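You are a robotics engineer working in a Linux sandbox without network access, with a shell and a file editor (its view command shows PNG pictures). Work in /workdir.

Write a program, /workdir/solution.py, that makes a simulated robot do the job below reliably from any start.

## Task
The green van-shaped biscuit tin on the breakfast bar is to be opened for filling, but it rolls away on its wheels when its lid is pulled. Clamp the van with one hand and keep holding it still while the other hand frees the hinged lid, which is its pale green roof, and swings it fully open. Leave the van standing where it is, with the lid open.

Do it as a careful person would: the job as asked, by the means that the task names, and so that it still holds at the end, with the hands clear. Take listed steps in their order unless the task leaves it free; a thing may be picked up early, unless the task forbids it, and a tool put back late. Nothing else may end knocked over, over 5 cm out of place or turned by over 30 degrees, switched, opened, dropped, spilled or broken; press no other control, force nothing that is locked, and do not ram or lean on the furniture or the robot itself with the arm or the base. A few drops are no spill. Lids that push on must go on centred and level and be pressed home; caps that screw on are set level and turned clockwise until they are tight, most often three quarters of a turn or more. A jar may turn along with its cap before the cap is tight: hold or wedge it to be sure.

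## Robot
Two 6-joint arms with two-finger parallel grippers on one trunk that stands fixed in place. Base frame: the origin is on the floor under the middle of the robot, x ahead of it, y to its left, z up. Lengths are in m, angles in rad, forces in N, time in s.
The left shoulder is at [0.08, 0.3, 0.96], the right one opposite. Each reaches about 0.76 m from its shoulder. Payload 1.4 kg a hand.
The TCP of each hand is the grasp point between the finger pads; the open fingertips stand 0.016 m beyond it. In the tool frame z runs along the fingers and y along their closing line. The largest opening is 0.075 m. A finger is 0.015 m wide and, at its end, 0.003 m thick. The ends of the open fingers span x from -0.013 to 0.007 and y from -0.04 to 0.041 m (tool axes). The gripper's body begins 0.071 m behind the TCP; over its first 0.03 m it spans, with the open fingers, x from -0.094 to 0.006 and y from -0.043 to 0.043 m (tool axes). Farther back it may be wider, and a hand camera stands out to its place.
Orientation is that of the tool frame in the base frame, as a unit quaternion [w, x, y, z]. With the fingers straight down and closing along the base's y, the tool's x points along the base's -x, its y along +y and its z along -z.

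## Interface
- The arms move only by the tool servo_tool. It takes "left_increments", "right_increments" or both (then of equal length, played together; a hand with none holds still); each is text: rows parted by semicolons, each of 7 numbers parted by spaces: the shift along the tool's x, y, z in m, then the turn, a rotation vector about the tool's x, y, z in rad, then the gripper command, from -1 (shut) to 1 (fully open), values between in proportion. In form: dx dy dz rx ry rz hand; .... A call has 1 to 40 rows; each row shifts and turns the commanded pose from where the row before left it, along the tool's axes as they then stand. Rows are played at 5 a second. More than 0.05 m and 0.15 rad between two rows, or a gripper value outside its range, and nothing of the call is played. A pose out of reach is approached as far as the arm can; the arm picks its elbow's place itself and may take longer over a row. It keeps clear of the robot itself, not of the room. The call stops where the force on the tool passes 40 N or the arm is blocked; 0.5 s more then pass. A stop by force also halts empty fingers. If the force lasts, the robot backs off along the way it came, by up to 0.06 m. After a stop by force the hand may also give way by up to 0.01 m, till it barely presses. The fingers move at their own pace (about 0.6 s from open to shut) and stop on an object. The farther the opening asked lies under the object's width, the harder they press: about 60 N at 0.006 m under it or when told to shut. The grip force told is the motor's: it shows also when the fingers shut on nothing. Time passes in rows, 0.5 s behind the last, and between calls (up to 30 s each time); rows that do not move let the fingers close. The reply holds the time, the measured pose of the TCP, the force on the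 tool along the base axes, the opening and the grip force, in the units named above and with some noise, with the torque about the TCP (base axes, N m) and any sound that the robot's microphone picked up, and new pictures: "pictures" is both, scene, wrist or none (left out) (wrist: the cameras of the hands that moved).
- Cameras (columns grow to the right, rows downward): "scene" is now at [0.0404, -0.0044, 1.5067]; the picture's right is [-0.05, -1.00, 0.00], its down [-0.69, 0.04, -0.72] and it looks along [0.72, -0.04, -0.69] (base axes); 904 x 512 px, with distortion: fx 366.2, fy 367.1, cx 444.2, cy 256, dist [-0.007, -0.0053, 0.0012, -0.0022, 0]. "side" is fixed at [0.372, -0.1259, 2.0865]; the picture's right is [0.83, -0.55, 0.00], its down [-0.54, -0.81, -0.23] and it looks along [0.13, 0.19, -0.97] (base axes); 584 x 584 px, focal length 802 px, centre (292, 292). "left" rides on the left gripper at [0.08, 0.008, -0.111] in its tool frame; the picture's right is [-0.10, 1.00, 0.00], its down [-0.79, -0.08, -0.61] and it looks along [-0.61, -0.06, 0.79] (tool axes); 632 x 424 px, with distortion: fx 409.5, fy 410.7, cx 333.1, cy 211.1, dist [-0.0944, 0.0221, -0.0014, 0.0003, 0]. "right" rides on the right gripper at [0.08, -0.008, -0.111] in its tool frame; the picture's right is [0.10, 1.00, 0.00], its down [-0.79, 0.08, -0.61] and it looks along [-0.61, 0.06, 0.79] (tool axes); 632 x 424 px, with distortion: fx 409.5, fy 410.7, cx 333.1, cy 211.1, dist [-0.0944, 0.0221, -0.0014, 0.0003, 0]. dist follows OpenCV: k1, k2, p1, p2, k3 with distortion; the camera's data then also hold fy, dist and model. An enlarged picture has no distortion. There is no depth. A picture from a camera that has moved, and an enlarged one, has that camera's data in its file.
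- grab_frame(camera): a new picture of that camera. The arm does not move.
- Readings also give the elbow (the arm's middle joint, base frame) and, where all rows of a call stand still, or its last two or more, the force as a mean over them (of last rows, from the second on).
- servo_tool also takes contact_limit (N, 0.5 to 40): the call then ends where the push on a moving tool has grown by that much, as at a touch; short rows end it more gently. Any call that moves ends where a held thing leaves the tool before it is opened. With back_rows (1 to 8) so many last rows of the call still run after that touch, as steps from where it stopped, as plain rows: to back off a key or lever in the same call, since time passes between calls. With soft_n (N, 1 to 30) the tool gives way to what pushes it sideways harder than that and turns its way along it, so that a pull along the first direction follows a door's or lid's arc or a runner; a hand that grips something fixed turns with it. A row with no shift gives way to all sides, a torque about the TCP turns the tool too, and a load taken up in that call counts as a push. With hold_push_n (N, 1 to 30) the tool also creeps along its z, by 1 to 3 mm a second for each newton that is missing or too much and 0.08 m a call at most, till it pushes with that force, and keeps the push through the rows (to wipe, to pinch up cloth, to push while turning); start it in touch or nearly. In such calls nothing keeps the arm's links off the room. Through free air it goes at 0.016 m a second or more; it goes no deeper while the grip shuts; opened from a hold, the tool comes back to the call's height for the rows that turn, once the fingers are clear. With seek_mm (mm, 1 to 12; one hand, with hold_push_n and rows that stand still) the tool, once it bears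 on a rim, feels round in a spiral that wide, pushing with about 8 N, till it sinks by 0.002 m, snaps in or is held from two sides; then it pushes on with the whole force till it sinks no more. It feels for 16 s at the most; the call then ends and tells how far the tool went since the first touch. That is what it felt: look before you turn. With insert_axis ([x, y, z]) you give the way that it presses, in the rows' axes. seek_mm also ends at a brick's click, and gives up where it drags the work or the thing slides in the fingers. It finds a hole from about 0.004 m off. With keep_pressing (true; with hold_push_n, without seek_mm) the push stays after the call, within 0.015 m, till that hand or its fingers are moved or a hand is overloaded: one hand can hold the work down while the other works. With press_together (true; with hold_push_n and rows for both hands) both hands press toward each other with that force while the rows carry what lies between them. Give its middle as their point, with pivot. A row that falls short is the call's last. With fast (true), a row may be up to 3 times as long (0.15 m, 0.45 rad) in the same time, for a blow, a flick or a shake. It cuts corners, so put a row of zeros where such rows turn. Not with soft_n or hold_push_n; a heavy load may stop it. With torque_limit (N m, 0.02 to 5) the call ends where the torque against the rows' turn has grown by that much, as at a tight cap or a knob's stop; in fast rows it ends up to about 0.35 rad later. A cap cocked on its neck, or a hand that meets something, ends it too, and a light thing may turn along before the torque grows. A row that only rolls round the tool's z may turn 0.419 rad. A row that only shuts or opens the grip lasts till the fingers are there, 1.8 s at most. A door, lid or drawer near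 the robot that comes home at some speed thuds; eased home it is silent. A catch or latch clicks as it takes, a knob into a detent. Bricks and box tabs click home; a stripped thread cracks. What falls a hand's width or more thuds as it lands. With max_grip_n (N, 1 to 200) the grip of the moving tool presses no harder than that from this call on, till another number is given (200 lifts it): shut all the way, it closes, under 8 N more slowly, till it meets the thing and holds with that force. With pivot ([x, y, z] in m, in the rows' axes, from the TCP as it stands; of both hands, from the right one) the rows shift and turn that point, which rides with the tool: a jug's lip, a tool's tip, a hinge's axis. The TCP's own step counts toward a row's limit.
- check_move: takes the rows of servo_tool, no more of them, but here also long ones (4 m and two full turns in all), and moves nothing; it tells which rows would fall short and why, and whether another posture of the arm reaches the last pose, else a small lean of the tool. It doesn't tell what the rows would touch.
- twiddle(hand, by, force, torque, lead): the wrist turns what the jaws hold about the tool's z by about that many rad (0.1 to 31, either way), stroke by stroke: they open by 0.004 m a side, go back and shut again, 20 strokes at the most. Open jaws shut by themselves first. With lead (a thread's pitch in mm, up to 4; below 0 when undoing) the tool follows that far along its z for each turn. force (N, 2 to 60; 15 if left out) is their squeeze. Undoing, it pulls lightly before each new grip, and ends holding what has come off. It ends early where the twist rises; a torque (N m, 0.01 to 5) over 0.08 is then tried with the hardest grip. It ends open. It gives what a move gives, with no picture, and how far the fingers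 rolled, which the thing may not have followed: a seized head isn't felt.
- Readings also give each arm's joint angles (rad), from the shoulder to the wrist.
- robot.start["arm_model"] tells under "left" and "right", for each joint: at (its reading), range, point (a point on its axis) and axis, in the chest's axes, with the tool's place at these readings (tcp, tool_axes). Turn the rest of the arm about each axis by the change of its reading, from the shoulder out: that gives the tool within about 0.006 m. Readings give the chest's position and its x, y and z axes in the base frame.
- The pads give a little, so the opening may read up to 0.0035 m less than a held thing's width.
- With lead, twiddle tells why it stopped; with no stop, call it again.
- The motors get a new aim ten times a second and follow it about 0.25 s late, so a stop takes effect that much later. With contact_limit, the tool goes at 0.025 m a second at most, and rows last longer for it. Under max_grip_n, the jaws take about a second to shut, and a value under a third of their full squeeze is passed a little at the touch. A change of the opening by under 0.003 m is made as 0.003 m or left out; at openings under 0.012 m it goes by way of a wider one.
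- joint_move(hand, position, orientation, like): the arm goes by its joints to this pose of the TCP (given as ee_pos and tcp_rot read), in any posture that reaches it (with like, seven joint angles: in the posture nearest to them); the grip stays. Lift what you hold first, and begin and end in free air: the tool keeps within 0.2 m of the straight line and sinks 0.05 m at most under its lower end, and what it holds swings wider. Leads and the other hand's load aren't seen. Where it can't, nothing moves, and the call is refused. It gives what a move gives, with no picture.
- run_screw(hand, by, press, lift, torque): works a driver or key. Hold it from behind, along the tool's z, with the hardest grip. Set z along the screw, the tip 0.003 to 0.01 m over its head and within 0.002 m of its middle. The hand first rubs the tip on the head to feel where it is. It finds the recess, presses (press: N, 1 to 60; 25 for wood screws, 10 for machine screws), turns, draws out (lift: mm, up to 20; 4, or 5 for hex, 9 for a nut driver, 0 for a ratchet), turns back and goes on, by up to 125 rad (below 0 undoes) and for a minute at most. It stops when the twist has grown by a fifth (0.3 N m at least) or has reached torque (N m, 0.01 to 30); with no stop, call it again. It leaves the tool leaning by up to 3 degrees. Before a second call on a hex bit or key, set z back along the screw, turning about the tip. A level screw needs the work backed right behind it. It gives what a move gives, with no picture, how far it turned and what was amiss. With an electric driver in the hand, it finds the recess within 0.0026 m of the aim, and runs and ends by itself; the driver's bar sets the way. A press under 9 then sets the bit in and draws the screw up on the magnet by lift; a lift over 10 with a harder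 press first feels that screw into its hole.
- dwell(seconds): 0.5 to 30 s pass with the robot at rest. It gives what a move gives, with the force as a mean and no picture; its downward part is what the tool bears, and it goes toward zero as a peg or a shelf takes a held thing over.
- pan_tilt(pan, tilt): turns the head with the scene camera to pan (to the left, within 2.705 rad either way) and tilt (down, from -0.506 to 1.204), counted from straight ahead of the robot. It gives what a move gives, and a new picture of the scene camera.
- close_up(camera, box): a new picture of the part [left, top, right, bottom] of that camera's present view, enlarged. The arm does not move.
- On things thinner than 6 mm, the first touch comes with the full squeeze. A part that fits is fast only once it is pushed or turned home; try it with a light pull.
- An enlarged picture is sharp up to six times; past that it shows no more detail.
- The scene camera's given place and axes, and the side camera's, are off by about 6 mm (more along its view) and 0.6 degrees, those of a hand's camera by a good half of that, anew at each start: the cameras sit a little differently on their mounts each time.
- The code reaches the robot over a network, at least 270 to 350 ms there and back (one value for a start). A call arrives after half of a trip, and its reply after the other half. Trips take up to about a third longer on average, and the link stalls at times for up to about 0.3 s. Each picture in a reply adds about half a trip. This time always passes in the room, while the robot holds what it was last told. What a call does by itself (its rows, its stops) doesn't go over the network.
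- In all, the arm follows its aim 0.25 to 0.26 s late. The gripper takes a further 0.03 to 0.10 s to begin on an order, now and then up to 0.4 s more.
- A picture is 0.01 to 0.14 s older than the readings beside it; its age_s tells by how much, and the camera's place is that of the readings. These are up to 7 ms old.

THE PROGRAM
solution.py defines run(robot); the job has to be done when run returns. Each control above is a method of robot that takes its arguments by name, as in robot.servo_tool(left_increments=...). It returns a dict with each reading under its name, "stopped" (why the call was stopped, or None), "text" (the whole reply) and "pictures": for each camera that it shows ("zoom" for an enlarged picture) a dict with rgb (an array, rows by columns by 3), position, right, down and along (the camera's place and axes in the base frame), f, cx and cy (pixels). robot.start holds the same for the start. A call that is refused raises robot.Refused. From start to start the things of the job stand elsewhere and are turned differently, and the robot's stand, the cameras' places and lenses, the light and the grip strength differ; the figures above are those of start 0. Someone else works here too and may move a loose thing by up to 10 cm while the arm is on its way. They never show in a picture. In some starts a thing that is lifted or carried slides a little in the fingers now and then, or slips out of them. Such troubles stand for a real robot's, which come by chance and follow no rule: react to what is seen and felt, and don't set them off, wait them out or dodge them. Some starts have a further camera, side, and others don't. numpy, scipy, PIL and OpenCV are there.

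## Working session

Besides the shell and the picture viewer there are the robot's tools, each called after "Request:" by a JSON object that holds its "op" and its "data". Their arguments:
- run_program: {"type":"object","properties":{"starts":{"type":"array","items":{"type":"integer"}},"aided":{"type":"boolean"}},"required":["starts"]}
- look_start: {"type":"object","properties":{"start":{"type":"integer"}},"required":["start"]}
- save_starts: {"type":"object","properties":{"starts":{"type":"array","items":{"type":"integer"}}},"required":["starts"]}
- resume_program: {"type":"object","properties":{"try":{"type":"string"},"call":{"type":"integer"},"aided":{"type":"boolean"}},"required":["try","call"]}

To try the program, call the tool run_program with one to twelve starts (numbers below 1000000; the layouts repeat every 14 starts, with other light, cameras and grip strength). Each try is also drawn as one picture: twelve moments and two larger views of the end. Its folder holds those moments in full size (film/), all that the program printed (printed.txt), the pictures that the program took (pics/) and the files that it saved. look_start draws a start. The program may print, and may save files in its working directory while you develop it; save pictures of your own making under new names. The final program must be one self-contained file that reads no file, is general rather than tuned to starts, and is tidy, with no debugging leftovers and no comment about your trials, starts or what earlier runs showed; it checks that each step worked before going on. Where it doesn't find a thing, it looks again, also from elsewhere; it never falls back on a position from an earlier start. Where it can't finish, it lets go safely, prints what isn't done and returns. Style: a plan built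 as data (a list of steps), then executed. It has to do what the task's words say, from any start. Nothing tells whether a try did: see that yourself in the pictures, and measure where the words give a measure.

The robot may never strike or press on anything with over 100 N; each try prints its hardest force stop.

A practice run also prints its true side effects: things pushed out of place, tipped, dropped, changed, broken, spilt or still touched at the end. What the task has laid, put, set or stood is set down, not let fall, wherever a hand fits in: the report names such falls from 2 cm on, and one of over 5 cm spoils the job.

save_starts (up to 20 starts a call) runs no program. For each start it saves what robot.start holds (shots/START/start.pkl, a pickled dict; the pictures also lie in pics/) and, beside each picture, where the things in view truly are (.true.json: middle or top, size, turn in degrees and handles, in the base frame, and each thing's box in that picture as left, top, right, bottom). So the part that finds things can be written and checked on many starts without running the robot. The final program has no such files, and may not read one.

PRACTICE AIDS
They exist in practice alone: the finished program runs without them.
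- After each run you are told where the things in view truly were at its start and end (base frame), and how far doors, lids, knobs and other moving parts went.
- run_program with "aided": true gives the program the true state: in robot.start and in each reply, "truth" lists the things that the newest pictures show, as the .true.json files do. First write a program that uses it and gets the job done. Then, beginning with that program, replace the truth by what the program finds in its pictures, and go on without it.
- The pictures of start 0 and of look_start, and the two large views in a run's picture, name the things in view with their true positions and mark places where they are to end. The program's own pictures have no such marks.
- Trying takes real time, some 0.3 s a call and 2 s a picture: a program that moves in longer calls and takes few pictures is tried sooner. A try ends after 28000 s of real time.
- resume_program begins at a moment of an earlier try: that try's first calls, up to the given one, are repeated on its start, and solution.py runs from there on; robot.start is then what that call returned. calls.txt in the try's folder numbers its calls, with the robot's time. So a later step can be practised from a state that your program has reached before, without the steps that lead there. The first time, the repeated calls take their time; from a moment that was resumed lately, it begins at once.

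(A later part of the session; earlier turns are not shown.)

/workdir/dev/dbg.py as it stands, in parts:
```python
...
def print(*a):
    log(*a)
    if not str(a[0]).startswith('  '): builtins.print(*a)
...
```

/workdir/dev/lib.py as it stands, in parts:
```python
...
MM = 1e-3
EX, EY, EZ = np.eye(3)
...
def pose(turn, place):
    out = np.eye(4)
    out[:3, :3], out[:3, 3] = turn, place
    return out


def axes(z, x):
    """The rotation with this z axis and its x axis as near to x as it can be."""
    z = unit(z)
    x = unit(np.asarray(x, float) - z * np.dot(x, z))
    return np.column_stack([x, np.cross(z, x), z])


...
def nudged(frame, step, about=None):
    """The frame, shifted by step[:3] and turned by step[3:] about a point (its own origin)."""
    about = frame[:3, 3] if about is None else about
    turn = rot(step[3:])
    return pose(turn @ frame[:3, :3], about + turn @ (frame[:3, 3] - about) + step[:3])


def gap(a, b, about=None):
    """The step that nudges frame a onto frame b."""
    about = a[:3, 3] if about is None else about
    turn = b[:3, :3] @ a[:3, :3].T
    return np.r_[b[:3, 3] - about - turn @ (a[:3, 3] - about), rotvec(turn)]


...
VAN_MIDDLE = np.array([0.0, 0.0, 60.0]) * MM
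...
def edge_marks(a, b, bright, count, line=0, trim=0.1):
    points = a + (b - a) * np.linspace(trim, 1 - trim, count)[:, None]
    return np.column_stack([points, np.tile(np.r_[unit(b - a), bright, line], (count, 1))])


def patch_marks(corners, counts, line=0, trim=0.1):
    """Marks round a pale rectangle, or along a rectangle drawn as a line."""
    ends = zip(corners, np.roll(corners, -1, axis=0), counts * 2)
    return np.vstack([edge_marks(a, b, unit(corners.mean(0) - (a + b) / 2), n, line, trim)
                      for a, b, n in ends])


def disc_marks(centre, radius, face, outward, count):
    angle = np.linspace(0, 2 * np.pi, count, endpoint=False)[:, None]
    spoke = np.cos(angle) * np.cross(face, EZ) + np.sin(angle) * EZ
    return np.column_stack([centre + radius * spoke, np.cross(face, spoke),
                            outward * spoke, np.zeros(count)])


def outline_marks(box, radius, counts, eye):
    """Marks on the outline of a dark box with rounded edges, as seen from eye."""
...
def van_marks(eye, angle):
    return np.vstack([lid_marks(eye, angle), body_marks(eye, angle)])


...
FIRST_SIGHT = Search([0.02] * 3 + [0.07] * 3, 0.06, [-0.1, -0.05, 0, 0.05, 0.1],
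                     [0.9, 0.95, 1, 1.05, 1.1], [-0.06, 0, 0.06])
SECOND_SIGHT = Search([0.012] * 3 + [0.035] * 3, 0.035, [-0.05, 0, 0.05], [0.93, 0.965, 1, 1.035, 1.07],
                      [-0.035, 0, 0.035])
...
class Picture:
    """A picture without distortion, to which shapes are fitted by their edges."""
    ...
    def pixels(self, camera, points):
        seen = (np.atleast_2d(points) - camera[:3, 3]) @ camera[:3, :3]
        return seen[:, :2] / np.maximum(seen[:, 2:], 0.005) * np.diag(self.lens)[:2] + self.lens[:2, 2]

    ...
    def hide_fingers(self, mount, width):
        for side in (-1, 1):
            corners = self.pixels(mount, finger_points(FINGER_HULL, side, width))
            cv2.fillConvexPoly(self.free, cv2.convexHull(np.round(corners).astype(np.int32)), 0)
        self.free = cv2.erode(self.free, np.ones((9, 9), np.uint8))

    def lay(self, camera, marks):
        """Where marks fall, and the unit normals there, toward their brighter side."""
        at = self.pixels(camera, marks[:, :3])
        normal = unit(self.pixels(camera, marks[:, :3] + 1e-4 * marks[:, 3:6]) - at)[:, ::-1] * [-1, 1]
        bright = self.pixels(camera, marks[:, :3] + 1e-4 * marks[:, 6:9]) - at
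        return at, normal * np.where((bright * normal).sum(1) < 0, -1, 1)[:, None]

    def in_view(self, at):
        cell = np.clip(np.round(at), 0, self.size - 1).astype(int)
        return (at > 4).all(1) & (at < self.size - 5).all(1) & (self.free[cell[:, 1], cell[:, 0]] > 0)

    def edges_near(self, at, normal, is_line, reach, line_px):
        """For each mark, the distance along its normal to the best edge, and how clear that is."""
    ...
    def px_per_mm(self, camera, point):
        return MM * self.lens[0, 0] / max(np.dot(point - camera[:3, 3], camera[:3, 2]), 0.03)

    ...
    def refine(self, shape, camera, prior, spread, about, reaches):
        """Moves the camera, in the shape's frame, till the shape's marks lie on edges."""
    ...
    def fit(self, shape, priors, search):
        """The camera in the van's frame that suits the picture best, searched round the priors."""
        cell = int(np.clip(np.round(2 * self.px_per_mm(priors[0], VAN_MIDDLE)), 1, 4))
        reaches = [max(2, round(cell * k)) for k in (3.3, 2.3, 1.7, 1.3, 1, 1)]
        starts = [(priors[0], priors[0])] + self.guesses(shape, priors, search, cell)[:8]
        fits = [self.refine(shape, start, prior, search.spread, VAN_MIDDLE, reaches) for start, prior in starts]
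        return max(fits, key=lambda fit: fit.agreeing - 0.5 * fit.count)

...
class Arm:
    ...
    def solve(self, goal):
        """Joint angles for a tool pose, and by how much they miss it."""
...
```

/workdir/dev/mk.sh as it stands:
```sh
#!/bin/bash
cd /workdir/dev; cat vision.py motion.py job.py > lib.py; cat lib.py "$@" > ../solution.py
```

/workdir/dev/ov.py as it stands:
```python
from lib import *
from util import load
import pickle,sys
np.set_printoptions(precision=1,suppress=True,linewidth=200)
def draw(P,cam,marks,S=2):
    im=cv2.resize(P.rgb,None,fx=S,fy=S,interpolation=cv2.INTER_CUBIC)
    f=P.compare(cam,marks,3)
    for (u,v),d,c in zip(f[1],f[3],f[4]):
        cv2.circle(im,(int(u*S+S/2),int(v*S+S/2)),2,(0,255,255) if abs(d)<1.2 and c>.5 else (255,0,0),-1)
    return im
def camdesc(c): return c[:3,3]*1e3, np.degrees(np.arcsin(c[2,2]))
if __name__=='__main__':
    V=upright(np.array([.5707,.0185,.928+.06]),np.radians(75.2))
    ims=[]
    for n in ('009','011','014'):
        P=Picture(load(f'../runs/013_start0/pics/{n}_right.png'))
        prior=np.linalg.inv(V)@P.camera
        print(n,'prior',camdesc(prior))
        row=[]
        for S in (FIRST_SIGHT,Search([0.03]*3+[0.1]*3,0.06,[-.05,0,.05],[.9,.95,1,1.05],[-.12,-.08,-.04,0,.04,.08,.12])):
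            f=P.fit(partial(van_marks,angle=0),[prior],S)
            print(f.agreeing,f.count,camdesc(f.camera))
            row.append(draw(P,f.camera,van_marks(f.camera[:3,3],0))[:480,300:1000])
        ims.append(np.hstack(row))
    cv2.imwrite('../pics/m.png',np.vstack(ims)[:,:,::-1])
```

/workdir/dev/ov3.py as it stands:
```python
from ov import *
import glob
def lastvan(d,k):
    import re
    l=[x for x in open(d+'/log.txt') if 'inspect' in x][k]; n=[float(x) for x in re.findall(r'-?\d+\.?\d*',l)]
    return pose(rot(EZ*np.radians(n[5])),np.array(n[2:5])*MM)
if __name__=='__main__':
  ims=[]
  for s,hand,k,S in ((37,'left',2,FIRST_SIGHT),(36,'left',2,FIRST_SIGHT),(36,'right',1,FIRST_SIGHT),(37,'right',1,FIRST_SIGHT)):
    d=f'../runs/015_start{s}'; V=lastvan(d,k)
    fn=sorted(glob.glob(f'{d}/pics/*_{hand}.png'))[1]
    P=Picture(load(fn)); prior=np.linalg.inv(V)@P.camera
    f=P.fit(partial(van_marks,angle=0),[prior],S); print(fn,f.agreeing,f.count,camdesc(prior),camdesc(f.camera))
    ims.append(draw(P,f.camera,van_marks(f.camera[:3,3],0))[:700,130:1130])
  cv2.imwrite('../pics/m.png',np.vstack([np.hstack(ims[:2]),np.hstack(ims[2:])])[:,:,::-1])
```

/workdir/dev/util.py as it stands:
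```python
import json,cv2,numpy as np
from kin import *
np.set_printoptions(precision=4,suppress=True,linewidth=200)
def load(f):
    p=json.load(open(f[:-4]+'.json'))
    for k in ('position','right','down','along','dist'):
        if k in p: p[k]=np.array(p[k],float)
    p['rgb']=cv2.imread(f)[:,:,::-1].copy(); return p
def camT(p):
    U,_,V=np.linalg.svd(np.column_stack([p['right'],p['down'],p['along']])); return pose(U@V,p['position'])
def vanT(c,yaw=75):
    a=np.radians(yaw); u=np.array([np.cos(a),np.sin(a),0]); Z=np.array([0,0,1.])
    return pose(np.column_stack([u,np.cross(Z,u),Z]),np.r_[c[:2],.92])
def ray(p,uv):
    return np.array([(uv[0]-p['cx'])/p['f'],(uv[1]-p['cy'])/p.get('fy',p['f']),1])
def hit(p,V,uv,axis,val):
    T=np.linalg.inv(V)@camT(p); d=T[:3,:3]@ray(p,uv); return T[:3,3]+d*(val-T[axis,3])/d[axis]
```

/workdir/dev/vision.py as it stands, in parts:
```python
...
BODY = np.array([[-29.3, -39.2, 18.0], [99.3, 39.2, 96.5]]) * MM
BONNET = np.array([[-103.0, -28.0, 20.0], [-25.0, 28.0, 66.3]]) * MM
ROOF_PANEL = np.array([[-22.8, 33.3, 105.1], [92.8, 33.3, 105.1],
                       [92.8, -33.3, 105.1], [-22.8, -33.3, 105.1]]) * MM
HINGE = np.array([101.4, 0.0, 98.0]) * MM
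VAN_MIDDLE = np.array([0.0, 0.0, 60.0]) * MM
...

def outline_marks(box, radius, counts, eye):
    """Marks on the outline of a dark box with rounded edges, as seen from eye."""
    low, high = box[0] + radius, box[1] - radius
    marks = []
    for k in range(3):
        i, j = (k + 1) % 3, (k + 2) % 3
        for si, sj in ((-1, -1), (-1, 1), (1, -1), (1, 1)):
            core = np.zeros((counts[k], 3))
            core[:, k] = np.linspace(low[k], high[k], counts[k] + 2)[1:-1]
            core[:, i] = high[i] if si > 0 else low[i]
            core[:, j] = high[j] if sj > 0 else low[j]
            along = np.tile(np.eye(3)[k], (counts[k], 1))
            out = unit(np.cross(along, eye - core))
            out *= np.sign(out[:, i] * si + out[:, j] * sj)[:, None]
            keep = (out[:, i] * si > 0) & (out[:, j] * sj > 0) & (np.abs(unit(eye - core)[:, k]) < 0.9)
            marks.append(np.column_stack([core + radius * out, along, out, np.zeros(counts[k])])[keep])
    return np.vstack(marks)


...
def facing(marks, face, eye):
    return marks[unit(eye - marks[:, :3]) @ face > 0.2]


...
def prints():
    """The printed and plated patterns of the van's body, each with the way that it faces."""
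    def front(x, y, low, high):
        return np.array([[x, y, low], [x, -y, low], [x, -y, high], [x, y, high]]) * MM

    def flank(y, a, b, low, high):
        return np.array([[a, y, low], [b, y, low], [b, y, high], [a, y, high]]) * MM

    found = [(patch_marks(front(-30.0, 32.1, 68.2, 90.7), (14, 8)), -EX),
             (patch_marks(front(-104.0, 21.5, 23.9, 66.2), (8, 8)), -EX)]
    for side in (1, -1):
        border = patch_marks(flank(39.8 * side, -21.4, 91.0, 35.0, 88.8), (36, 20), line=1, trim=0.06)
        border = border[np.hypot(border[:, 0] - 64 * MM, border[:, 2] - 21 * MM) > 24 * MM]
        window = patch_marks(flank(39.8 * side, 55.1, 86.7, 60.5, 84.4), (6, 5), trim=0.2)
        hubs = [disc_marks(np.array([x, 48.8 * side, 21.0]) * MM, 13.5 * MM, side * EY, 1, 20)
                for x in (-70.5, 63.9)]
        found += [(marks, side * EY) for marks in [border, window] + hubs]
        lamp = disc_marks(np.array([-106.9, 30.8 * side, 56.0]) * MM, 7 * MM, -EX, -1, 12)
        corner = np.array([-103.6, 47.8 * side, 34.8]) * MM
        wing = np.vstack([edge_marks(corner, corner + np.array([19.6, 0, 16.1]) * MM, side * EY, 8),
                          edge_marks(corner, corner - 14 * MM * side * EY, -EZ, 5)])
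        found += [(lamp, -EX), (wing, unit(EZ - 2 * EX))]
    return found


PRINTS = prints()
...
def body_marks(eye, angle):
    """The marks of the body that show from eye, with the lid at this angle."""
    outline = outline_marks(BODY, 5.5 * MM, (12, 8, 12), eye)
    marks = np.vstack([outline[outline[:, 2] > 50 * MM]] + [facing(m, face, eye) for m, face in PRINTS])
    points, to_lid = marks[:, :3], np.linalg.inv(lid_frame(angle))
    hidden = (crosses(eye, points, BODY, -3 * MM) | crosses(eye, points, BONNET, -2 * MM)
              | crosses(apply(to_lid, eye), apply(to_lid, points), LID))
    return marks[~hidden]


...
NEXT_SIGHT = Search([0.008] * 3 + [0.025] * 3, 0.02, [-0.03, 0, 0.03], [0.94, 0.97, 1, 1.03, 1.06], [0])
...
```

View /workdir/pics/m.png

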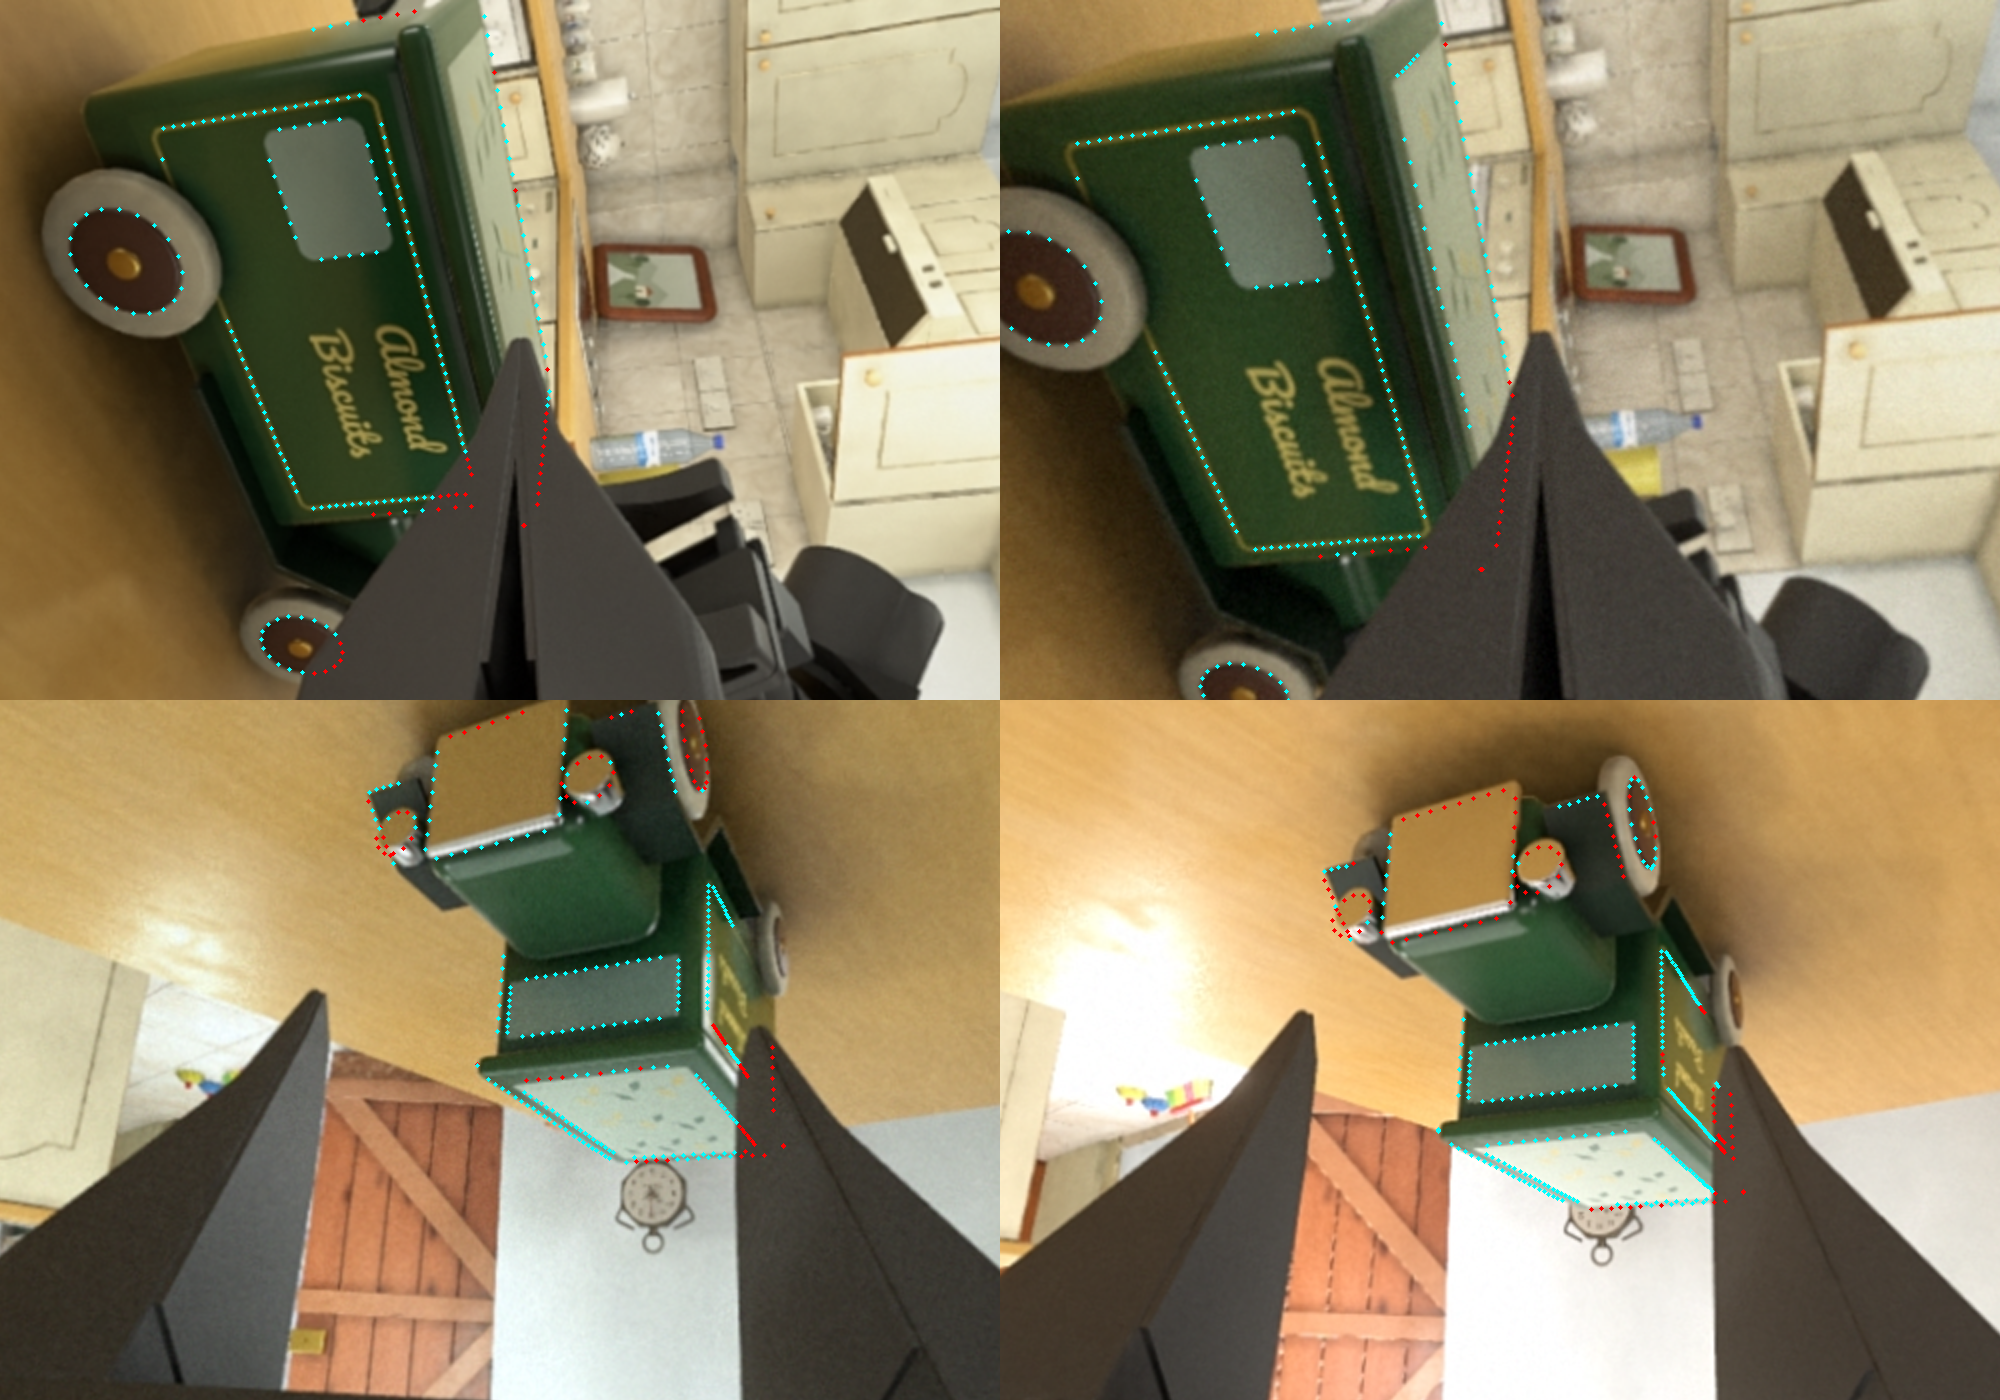

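```bash
cd /workdir/dev; cat > data.py <<'E'
"""collect wrist pictures with converged cameras"""
from ov3 import *
import re,pickle,os
out=[]
for d in sorted(glob.glob('../runs/015_*')):
    st={h:load(f'{d}/pics/000_{h}.png') for h in ('left','right')}
    for hand,k in (('right',1),('left',2)):
        V=lastvan(d,k); corr=np.eye(4)
        for i,fn in enumerate(sorted(glob.glob(f'{d}/pics/*_{hand}.png'))[1:]):
            P=Picture(load(fn))
            mount=pose(axes([-.61,.06 if hand=='right' else -.06,.79],[.1 if hand=='right' else -.1,1,0]),[.08,-.008 if hand=='right' else .008,-.111])
            P.hide_fingers(mount,.075 if hand=='right' else 0)
            raw=np.linalg.inv(V)@P.camera
            f=P.fit(partial(van_marks,angle=0),[raw@corr],FIRST_SIGHT if i==0 else SECOND_SIGHT)
            for _ in range(2): f=P.refine(partial(van_marks,angle=0),f.camera,f.camera,[.02]*3+[.07]*3,VAN_MIDDLE,(5,3,3))
            corr=np.linalg.inv(raw)@f.camera
            print(fn,round(f.agreeing),f.count,camdesc(f.camera),flush=True)
            out.append(dict(fn=fn,hand=hand,i=i,cam=f.camera,raw=raw,mount=mount))
pickle.dump(out,open('wrist.pkl','wb'))
E
time python3 data.py | awk '{print $1,$2,$3}' | sed 's/..\/runs\///' | column -c 200
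```

```text
bash: column: command not found

real	1m5.101s
user	1m5.242s
sys	0m0.148s
```

```bash
cd /workdir/dev; ls -la wrist.pkl; cat > c4.py <<'E'
from ov import *
import pickle
D=[d for d in pickle.load(open('wrist.pkl','rb')) if d['hand']=='right']
names='wx wy wl wh rx0 rx1 ry rl rh lx ly lz lr cx cy cz sx sz hx'.split()
th=np.array([-30,32.1,68.2,90.7, -105,-101,21.5,23.9,66.2, -106.9,30.8,56,7, -103.6,47.8,34.8,19.6,16.1,-70.5]); th0=th.copy()
def front(x,y,low,high): return np.array([[x,y,low],[x,-y,low],[x,-y,high],[x,y,high]])*MM
def free_marks(t,eye):
    p=dict(zip(names,t)); G=[patch_marks(front(p['wx'],p['wy'],p['wl'],p['wh']),(14,8))]
    box=np.array([[p['rx0'],-p['ry'],p['rl']],[p['rx1'],p['ry'],p['rh']]])*MM
    m=outline_marks(box,1.5*MM,(1,8,8),eye); m[:,6:9]*=-1; m=m[np.abs(m[:,3])<.5]; G.append(m)
    for side in (1,-1):
        G.append(disc_marks(np.array([p['lx'],p['ly']*side,p['lz']])*MM,p['lr']*MM,-EX,-1,12))
        c=np.array([p['cx'],p['cy']*side,p['cz']])*MM
        if (side*eye[1]<.06): G.append(edge_marks(c,c+np.array([19.6,0,p['sz']])*MM,side*EY,8))
        G.append(edge_marks(c,c-14*MM*side*EY,-EZ,5))
    if eye[1]>.08: G.append(disc_marks(np.array([p['hx'],48.8,21])*MM,13.5*MM,EY,1,20))
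    return np.vstack(G)
def fixed_marks(eye):
    m=van_marks(eye,0); return m[(m[:,0]>-29.5*MM)|(m[:,2]>95*MM)]
for d in D:
    d['P']=Picture(load(d['fn'])); d['P'].hide_fingers(d['mount'],.075)
for it,reach in enumerate((5,4,4,3,3,3,3,3)):
    H=np.eye(len(th))/3.**2; g=(th0-th)/3.**2; keep=[]; tot=0;n=0
    for d in D:
        P=d['P']; cam=d['cam']; eye=cam[:3,3]
        mk=lambda t:np.vstack([free_marks(t,eye),fixed_marks(eye)])
        M=mk(th); ok=P.in_view(P.pixels(cam,M[:,:3])); at,nm=P.lay(cam,M[ok])
        dist,cl=P.edges_near(at,nm,M[ok][:,9]>0,reach,P.px_per_mm(cam,VAN_MIDDLE))
        Jc=np.column_stack([((P.pixels(nudged(cam,1e-5*e,VAN_MIDDLE),M[ok][:,:3])-at)*nm).sum(1)/1e-5 for e in np.eye(6)])
        Jt=[]
        for e in np.eye(len(th)):
            M2=mk(th+1e-3*e); Jt.append(((P.pixels(cam,M2[ok][:,:3])-at)*nm).sum(1)/1e-3 if len(M2)==len(M) else np.zeros(ok.sum()))
        Jt=np.column_stack(Jt); w=cl/(1+(dist/max(1,reach/3))**2)
        A=Jc.T@(Jc*w[:,None])+np.diag([1e2]*6); B=Jc.T@(Jt*w[:,None]); a=Jc.T@(w*dist)
        H+=Jt.T@(Jt*w[:,None])-B.T@np.linalg.solve(A,B); g+=Jt.T@(w*dist)-B.T@np.linalg.solve(A,a); keep.append((A,B,a)); tot+=(cl*(abs(dist)<1)).sum(); n+=len(cl)
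    dt=np.linalg.solve(H,g); th=th+dt
    for d,(A,B,a) in zip(D,keep): d['cam']=nudged(d['cam'],np.linalg.solve(A,a-B@dt),VAN_MIDDLE)
    print(round(tot/n,3),dict(zip(names,np.round(th,1).tolist())))
print(np.sqrt(np.diag(np.linalg.inv(H))))
for k in range(0,len(D),3):
    c=[d['cam']@np.linalg.inv(d['raw']) for d in D[k:k+3]]
    print(np.degrees(gap(c[0],c[1])[3:]),np.degrees(gap(c[1],c[2])[3:]))
ims=[draw(d['P'],d['cam'],np.vstack([free_marks(th,d['cam'][:3,3]),fixed_marks(d['cam'][:3,3])]),3)[:760,560:1400] for d in D[9:12]+D[18:21]]
cv2.imwrite('../pics/m.png',np.vstack([np.hstack(ims[:3]),np.hstack(ims[3:])])[:,:,::-1])
E
python3 c4.py
```

```text
-rw-r--r-- 1 agent agent 52573 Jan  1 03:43 wrist.pkl
0.734 {'wx': -30.8, 'wy': 32.2, 'wl': 68.0, 'wh': 90.5, 'rx0': -105.1, 'rx1': -101.8, 'ry': 21.6, 'rl': 21.3, 'rh': 63.5, 'lx': -106.3, 'ly': 31.1, 'lz': 53.2, 'lr': 7.0, 'cx': -102.4, 'cy': 48.4, 'cz': 31.8, 'sx': 19.6, 'sz': 17.7, 'hx': -71.5}
0.842 {'wx': -31.0, 'wy': 32.2, 'wl': 68.0, 'wh': 90.5, 'rx0': -105.1, 'rx1': -101.6, 'ry': 21.6, 'rl': 20.7, 'rh': 62.8, 'lx': -106.2, 'ly': 31.1, 'lz': 52.5, 'lr': 7.0, 'cx': -102.0, 'cy': 48.5, 'cz': 31.0, 'sx': 19.6, 'sz': 18.0, 'hx': -71.6}
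0.851 {'wx': -31.0, 'wy': 32.2, 'wl': 68.0, 'wh': 90.5, 'rx0': -105.0, 'rx1': -101.5, 'ry': 21.6, 'rl': 20.5, 'rh': 62.6, 'lx': -106.2, 'ly': 31.1, 'lz': 52.4, 'lr': 7.0, 'cx': -101.9, 'cy': 48.6, 'cz': 30.9, 'sx': 19.6, 'sz': 18.0, 'hx': -71.5}
0.854 {'wx': -31.1, 'wy': 32.2, 'wl': 68.0, 'wh': 90.5, 'rx0': -105.0, 'rx1': -101.4, 'ry': 21.6, 'rl': 20.4, 'rh': 62.5, 'lx': -106.3, 'ly': 31.1, 'lz': 52.3, 'lr': 7.0, 'cx': -101.9, 'cy': 48.6, 'cz': 30.8, 'sx': 19.6, 'sz': 18.0, 'hx': -71.6}
0.852 {'wx': -31.1, 'wy': 32.2, 'wl': 68.0, 'wh': 90.5, 'rx0': -105.0, 'rx1': -101.4, 'ry': 21.6, 'rl': 20.4, 'rh': 62.4, 'lx': -106.3, 'ly': 31.1, 'lz': 52.3, 'lr': 7.0, 'cx': -101.9, 'cy': 48.5, 'cz': 30.7, 'sx': 19.6, 'sz': 18.0, 'hx': -71.6}
0.852 {'wx': -31.1, 'wy': 32.2, 'wl': 68.0, 'wh': 90.5, 'rx0': -105.0, 'rx1': -101.3, 'ry': 21.6, 'rl': 20.4, 'rh': 62.4, 'lx': -106.3, 'ly': 31.1, 'lz': 52.3, 'lr': 7.0, 'cx': -101.9, 'cy': 48.5, 'cz': 30.7, 'sx': 19.6, 'sz': 18.0, 'hx': -71.5}
0.853 {'wx': -31.1, 'wy': 32.2, 'wl': 68.0, 'wh': 90.5, 'rx0': -105.0, 'rx1': -101.3, 'ry': 21.6, 'rl': 20.4, 'rh': 62.4, 'lx': -106.4, 'ly': 31.1, 'lz': 52.3, 'lr': 7.0, 'cx': -101.9, 'cy': 48.5, 'cz': 30.7, 'sx': 19.6, 'sz': 18.0, 'hx': -71.5}
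0.853 {'wx': -31.1, 'wy': 32.2, 'wl': 68.0, 'wh': 90.5, 'rx0': -105.0, 'rx1': -101.3, 'ry': 21.6, 'rl': 20.4, 'rh': 62.4, 'lx': -106.4, 'ly': 31.1, 'lz': 52.3, 'lr': 7.0, 'cx': -101.9, 'cy': 48.5, 'cz': 30.7, 'sx': 19.6, 'sz': 18.0, 'hx': -71.5}
[0.1 0.  0.  0.  0.2 0.2 0.  0.1 0.1 0.2 0.  0.1 0.  0.2 0.1 0.1 3.  0.2 0.2]
[2.4 0.9 1.9] [-0.1  0.5 -0.2]
[-2.3 -2.6 -1.9] [-0.3  0.  -0.9]
[0.1 0.5 0.6] [ 0.1 -0.  -0.2]
[-0.  -0.3  0.2] [ 0.1  0.3 -0. ]
[ 0.3 -0.4 -0. ] [-0.1  0.2 -0.3]
[ 1.9 -0.6  0.6] [-0.2  0.3 -0.3]
[ 0.6 -0.5  0.2] [-0.1  0.2 -0.7]
[-0.3 -0.4  0.1] [-0.   0.4 -0.1]
[ 0.5 -0.4 -0.2] [-0.2 -0.  -0.7]
[ 1.3 -0.5  0.7] [-0.2  0.5 -0.5]
[-0.5 -1.1 -0.3] [-0.   0.6 -0.1]
[-1.  -0.2 -0.3] [ 0.2 -0.  -0.2]
```

View /workdir/pics/m.png

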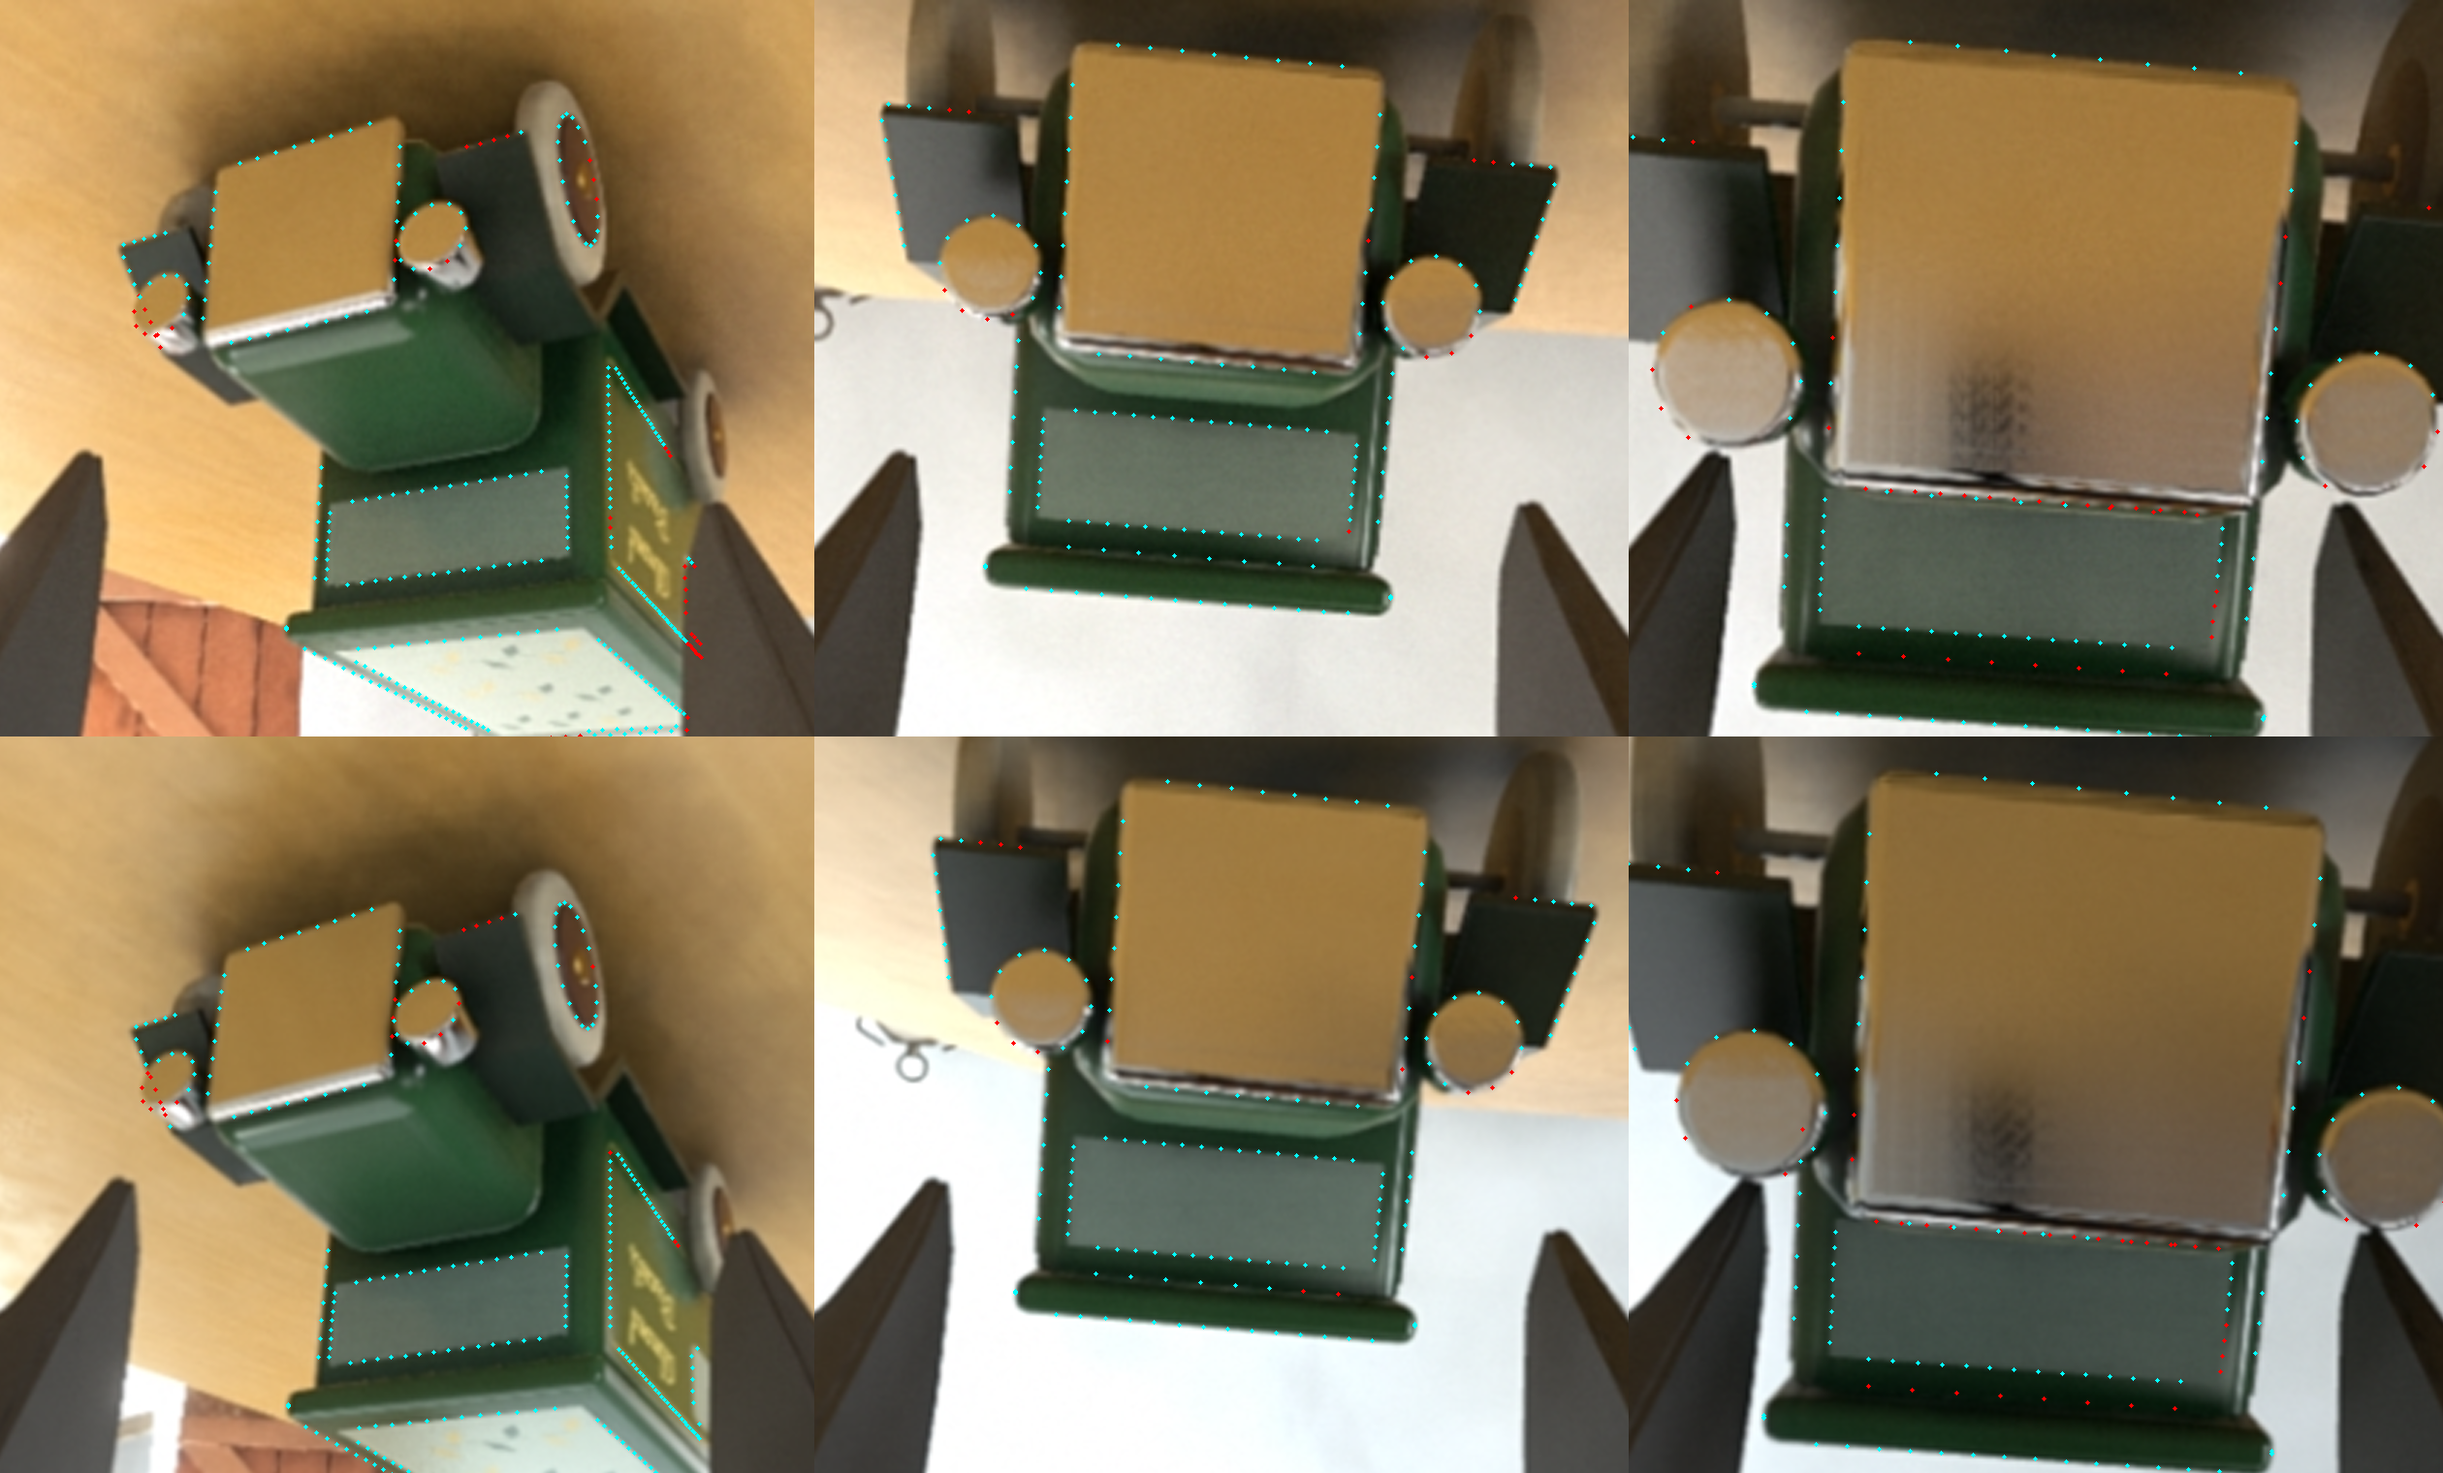

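```bash
cd /workdir/dev; python3 - <<'E'
v=open('vision.py').read()
v=v.replace("""BONNET = np.array([[-103.0, -28.0, 20.0], [-25.0, 28.0, 66.3]]) * MM
""","""BONNET = np.array([[-102.0, -28.0, 20.0], [-25.0, 28.0, 65.0]]) * MM
RADIATOR = np.array([[-105.0, -21.6, 20.4], [-101.3, 21.6, 62.4]]) * MM
""")
v=v.replace("""    def front(x, y, low, high):
        return np.array([[x, y, low], [x, -y, low], [x, -y, high], [x, y, high]]) * MM

""","")
v=v.replace("""    found = [(patch_marks(front(-30.0, 32.1, 68.2, 90.7), (14, 8)), -EX),
             (patch_marks(front(-104.0, 21.5, 23.9, 66.2), (8, 8)), -EX)]
""","""    found = [(patch_marks(WINDSCREEN, (14, 8)), -EX)]
""")
v=v.replace("""HINGE = np""","""WINDSCREEN = np.array([[-31.1, 32.2, 68.0], [-31.1, -32.2, 68.0],
                       [-31.1, -32.2, 90.5], [-31.1, 32.2, 90.5]]) * MM
HINGE = np""")
v=v.replace("(-70.5, 63.9)","(-71.0, 63.9)")
v=v.replace("[-106.9, 30.8 * side, 56.0]","[-106.4, 31.1 * side, 52.3]").replace("[-103.6, 47.8 * side, 34.8]","[-101.9, 48.5 * side, 30.7]").replace("[19.6, 0, 16.1]","[19.6, 0, 18.0]")
v=v.replace('''def outline_marks(box, radius, counts, eye):
    """Marks on the outline of a dark box with rounded edges, as seen from eye."""''','''def outline_marks(box, radius, counts, eye, outward=1):
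    """Marks on the outline of a box with rounded edges, as seen from eye."""''')
v=v.replace("np.column_stack([core + radius * out, along, out, np.zeros(counts[k])])[keep]","np.column_stack([core + radius * out, along, outward * out, np.zeros(counts[k])])[keep]")
v=v.replace("""    marks = np.vstack([outline[outline[:, 2] > 50 * MM]] + [facing(m, face, eye) for m, face in PRINTS])
""","""    patterns = PRINTS + [(outline_marks(RADIATOR, 1.5 * MM, (0, 8, 8), eye, -1), -EX)]
    marks = np.vstack([outline[outline[:, 2] > 50 * MM]] + [facing(m, face, eye) for m, face in patterns])
""")
open('vision.py','w').write(v)
E
./mk.sh dbg.py; python3 data.py > data.txt; awk '{printf "%s %s/%s; ", substr($1,13,7) substr($1,length($1)-12,5), $2, $3} NR%8==0{print ""}' data.txt
cat > st.py <<'E'
from ov import *
import pickle,time
from multiprocessing import Pool
D=pickle.load(open('wrist.pkl','rb'))
CASES={'r0':('right',0,FIRST_SIGHT,.012,.05),'l0':('left',0,FIRST_SIGHT,.012,.05),'r1':('right',1,SECOND_SIGHT,.006,.025),'l1':('left',1,SECOND_SIGHT,.006,.025),'r2':('right',2,NEXT_SIGHT,.004,.012),'l2':('left',2,NEXT_SIGHT,.004,.012),'l3':('left',3,NEXT_SIGHT,.004,.012)}
def one(a):
    d,S,sp,sr,seed=a; rng=np.random.default_rng(seed)
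    P=Picture(load(d['fn'])); P.hide_fingers(d['mount'],.075 if d['hand']=='right' else 0)
    tool=d['cam']@np.linalg.inv(d['mount']); out=[]
    for _ in range(N):
        pr=nudged(d['cam'],np.r_[rng.normal(0,sp,3),rng.normal(0,sr,3)],tool[:3,3]-.12*tool[:3,2])
        t0=time.time(); f=P.fit(partial(van_marks,angle=0),[pr],S); e=gap(f.camera@np.linalg.inv(d['mount']),tool); e0=gap(pr@np.linalg.inv(d['mount']),tool)
        out.append([np.linalg.norm(e[:3])*1e3,np.degrees(np.linalg.norm(e[3:])),f.agreeing/max(f.count,1),np.linalg.norm(e0[:3])*1e3,np.degrees(np.linalg.norm(e0[3:])),time.time()-t0])
    return out
N=int(sys.argv[1])
for c in sys.argv[2:]:
    h,i,S,sp,sr=CASES[c]
    with Pool(2) as p: R=np.vstack(p.map(one,[(d,S,sp,sr,k) for k,d in enumerate(D) if d['hand']==h and d['i']==i]))
    bad=R[:,0]>3
    print(c,len(R),'bad',bad.sum(),'good err mm/deg',np.percentile(R[~bad,0],[50,95]),np.percentile(R[~bad,1],[50,95]),'good share min %.2f'%R[~bad,2].min(),'time %.2f'%R[:,5].mean())
    for r in R[bad][:12]: print('    err %.1f mm %.1f deg share %.2f  prior %.1f mm %.1f deg'%tuple(r[:5]))
E
export OMP_NUM_THREADS=1; time python3 st.py 8 r0 l0 r1 l1 r2 l2 l3
```

```text
start34010_r 271/324; start34013_r 150/167; start34020_r 123/144; start34/028_ 229/236; start34/030_ 82/83; start34/034_ 81/86; start34/038_ 83/86; start34/040_ 78/80; 
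start35009_r 283/316; start35012_r 148/163; start35015_r 136/157; start35/028_ 182/205; start35/030_ 86/88; start35/034_ 80/83; start35/038_ 80/85; start35/045_ 74/78; 
start36009_r 236/278; start36011_r 157/168; start36015_r 137/157; start36/025_ 187/189; start36/027_ 83/85; start36/031_ 78/80; start36/036_ 73/79; start36/038_ 74/78; 
start37009_r 273/335; start37012_r 157/168; start37015_r 123/144; start37/029_ 149/156; start37/031_ 95/96; start37/034_ 82/82; start37/043_ 80/85; start37/047_ 79/83; 
start38010_r 313/339; start38013_r 146/167; start38016_r 133/157; start38/026_ 196/204; start38/028_ 77/82; start38/032_ 80/81; start38/037_ 81/84; start38/044_ 76/82; 
start39010_r 276/318; start39013_r 153/168; start39016_r 122/154; start39/025_ 184/196; start39/027_ 76/81; start39/031_ 74/77; start39/036_ 83/84; start39/043_ 77/79; 
start40010_r 299/333; start40013_r 154/167; start40018_r 124/148; start40/026_ 182/197; start40/028_ 81/81; start40/032_ 76/80; start40/036_ 75/81; start40/038_ 77/83; 
start40/045_ 77/81; start41010_r 281/328; start41013_r 149/167; start41016_r 134/156; start41/025_ 178/187; start41/027_ 76/81; start41/031_ 78/79; start41/039_ 83/84; 
start41/042_ 83/83; start42009_r 282/309; start42012_r 152/167; start42015_r 141/158; start42/024_ 181/194; start42/026_ 86/87; start42/030_ 79/80; start42/035_ 81/86; 
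start42/037_ 76/80; start43010_r 305/334; start43013_r 146/167; start43018_r 134/157; start43/026_ 183/190; start43/028_ 81/83; start43/032_ 75/80; start43/037_ 79/82; 
start43/040_ 75/78; start44009_r 282/306; start44011_r 152/168; start44015_r 135/156; start44/024_ 148/156; start44/026_ 85/85; start44/030_ 78/80; start44/033_ 79/80; 
start44/037_ 74/76; start45010_r 306/360; start45012_r 147/168; start45015_r 136/157; start45/026_ 180/192; start45/028_ 86/88; start45/032_ 81/83; start45/035_ 81/86; 
start45/039_ 77/81; r0 96 bad 0 good err mm/deg [0.  0.1] [0. 0.] good share min 0.81 time 1.25
l0 96 bad 6 good err mm/deg [0.  0.1] [0. 0.] good share min 0.88 time 1.15
    err 22.1 mm 7.6 deg share 0.73  prior 10.4 mm 4.9 deg
    err 6.8 mm 1.6 deg share 0.61  prior 19.4 mm 4.9 deg
    err 22.5 mm 9.3 deg share 0.78  prior 30.7 mm 4.4 deg
    err 26.9 mm 9.6 deg share 0.67  prior 26.1 mm 6.5 deg
    err 26.9 mm 9.6 deg share 0.68  prior 14.7 mm 6.6 deg
    err 9.8 mm 3.9 deg share 0.60  prior 20.6 mm 3.1 deg
r1 96 bad 0 good err mm/deg [0. 0.] [0. 0.] good share min 0.87 time 0.65
l1 96 bad 9 good err mm/deg [0.1 0.2] [0.1 0.2] good share min 0.94 time 0.64
    err 3.6 mm 2.2 deg share 0.99  prior 16.1 mm 2.5 deg
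    err 3.7 mm 2.2 deg share 0.99  prior 16.1 mm 2.0 deg
    err 5.1 mm 3.2 deg share 0.99  prior 11.9 mm 3.2 deg
    err 3.2 mm 2.2 deg share 0.99  prior 13.4 mm 4.3 deg
    err 5.2 mm 3.2 deg share 0.99  prior 11.3 mm 1.3 deg
    err 4.9 mm 3.0 deg share 0.99  prior 10.3 mm 4.3 deg
    err 5.1 mm 3.2 deg share 0.99  prior 1.6 mm 1.1 deg
    err 5.0 mm 3.1 deg share 0.99  prior 15.0 mm 2.5 deg
    err 5.1 mm 3.1 deg share 1.00  prior 20.8 mm 3.1 deg
r2 96 bad 0 good err mm/deg [0. 0.] [0. 0.] good share min 0.79 time 0.24
l2 96 bad 0 good err mm/deg [0.1 0.9] [0.1 0.7] good share min 0.93 time 0.23
l3 96 bad 0 good err mm/deg [0.1 0.4] [0.1 0.4] good share min 0.91 time 0.23
real	3m33.918s
user	7m0.227s
sys	0m0.558s
```

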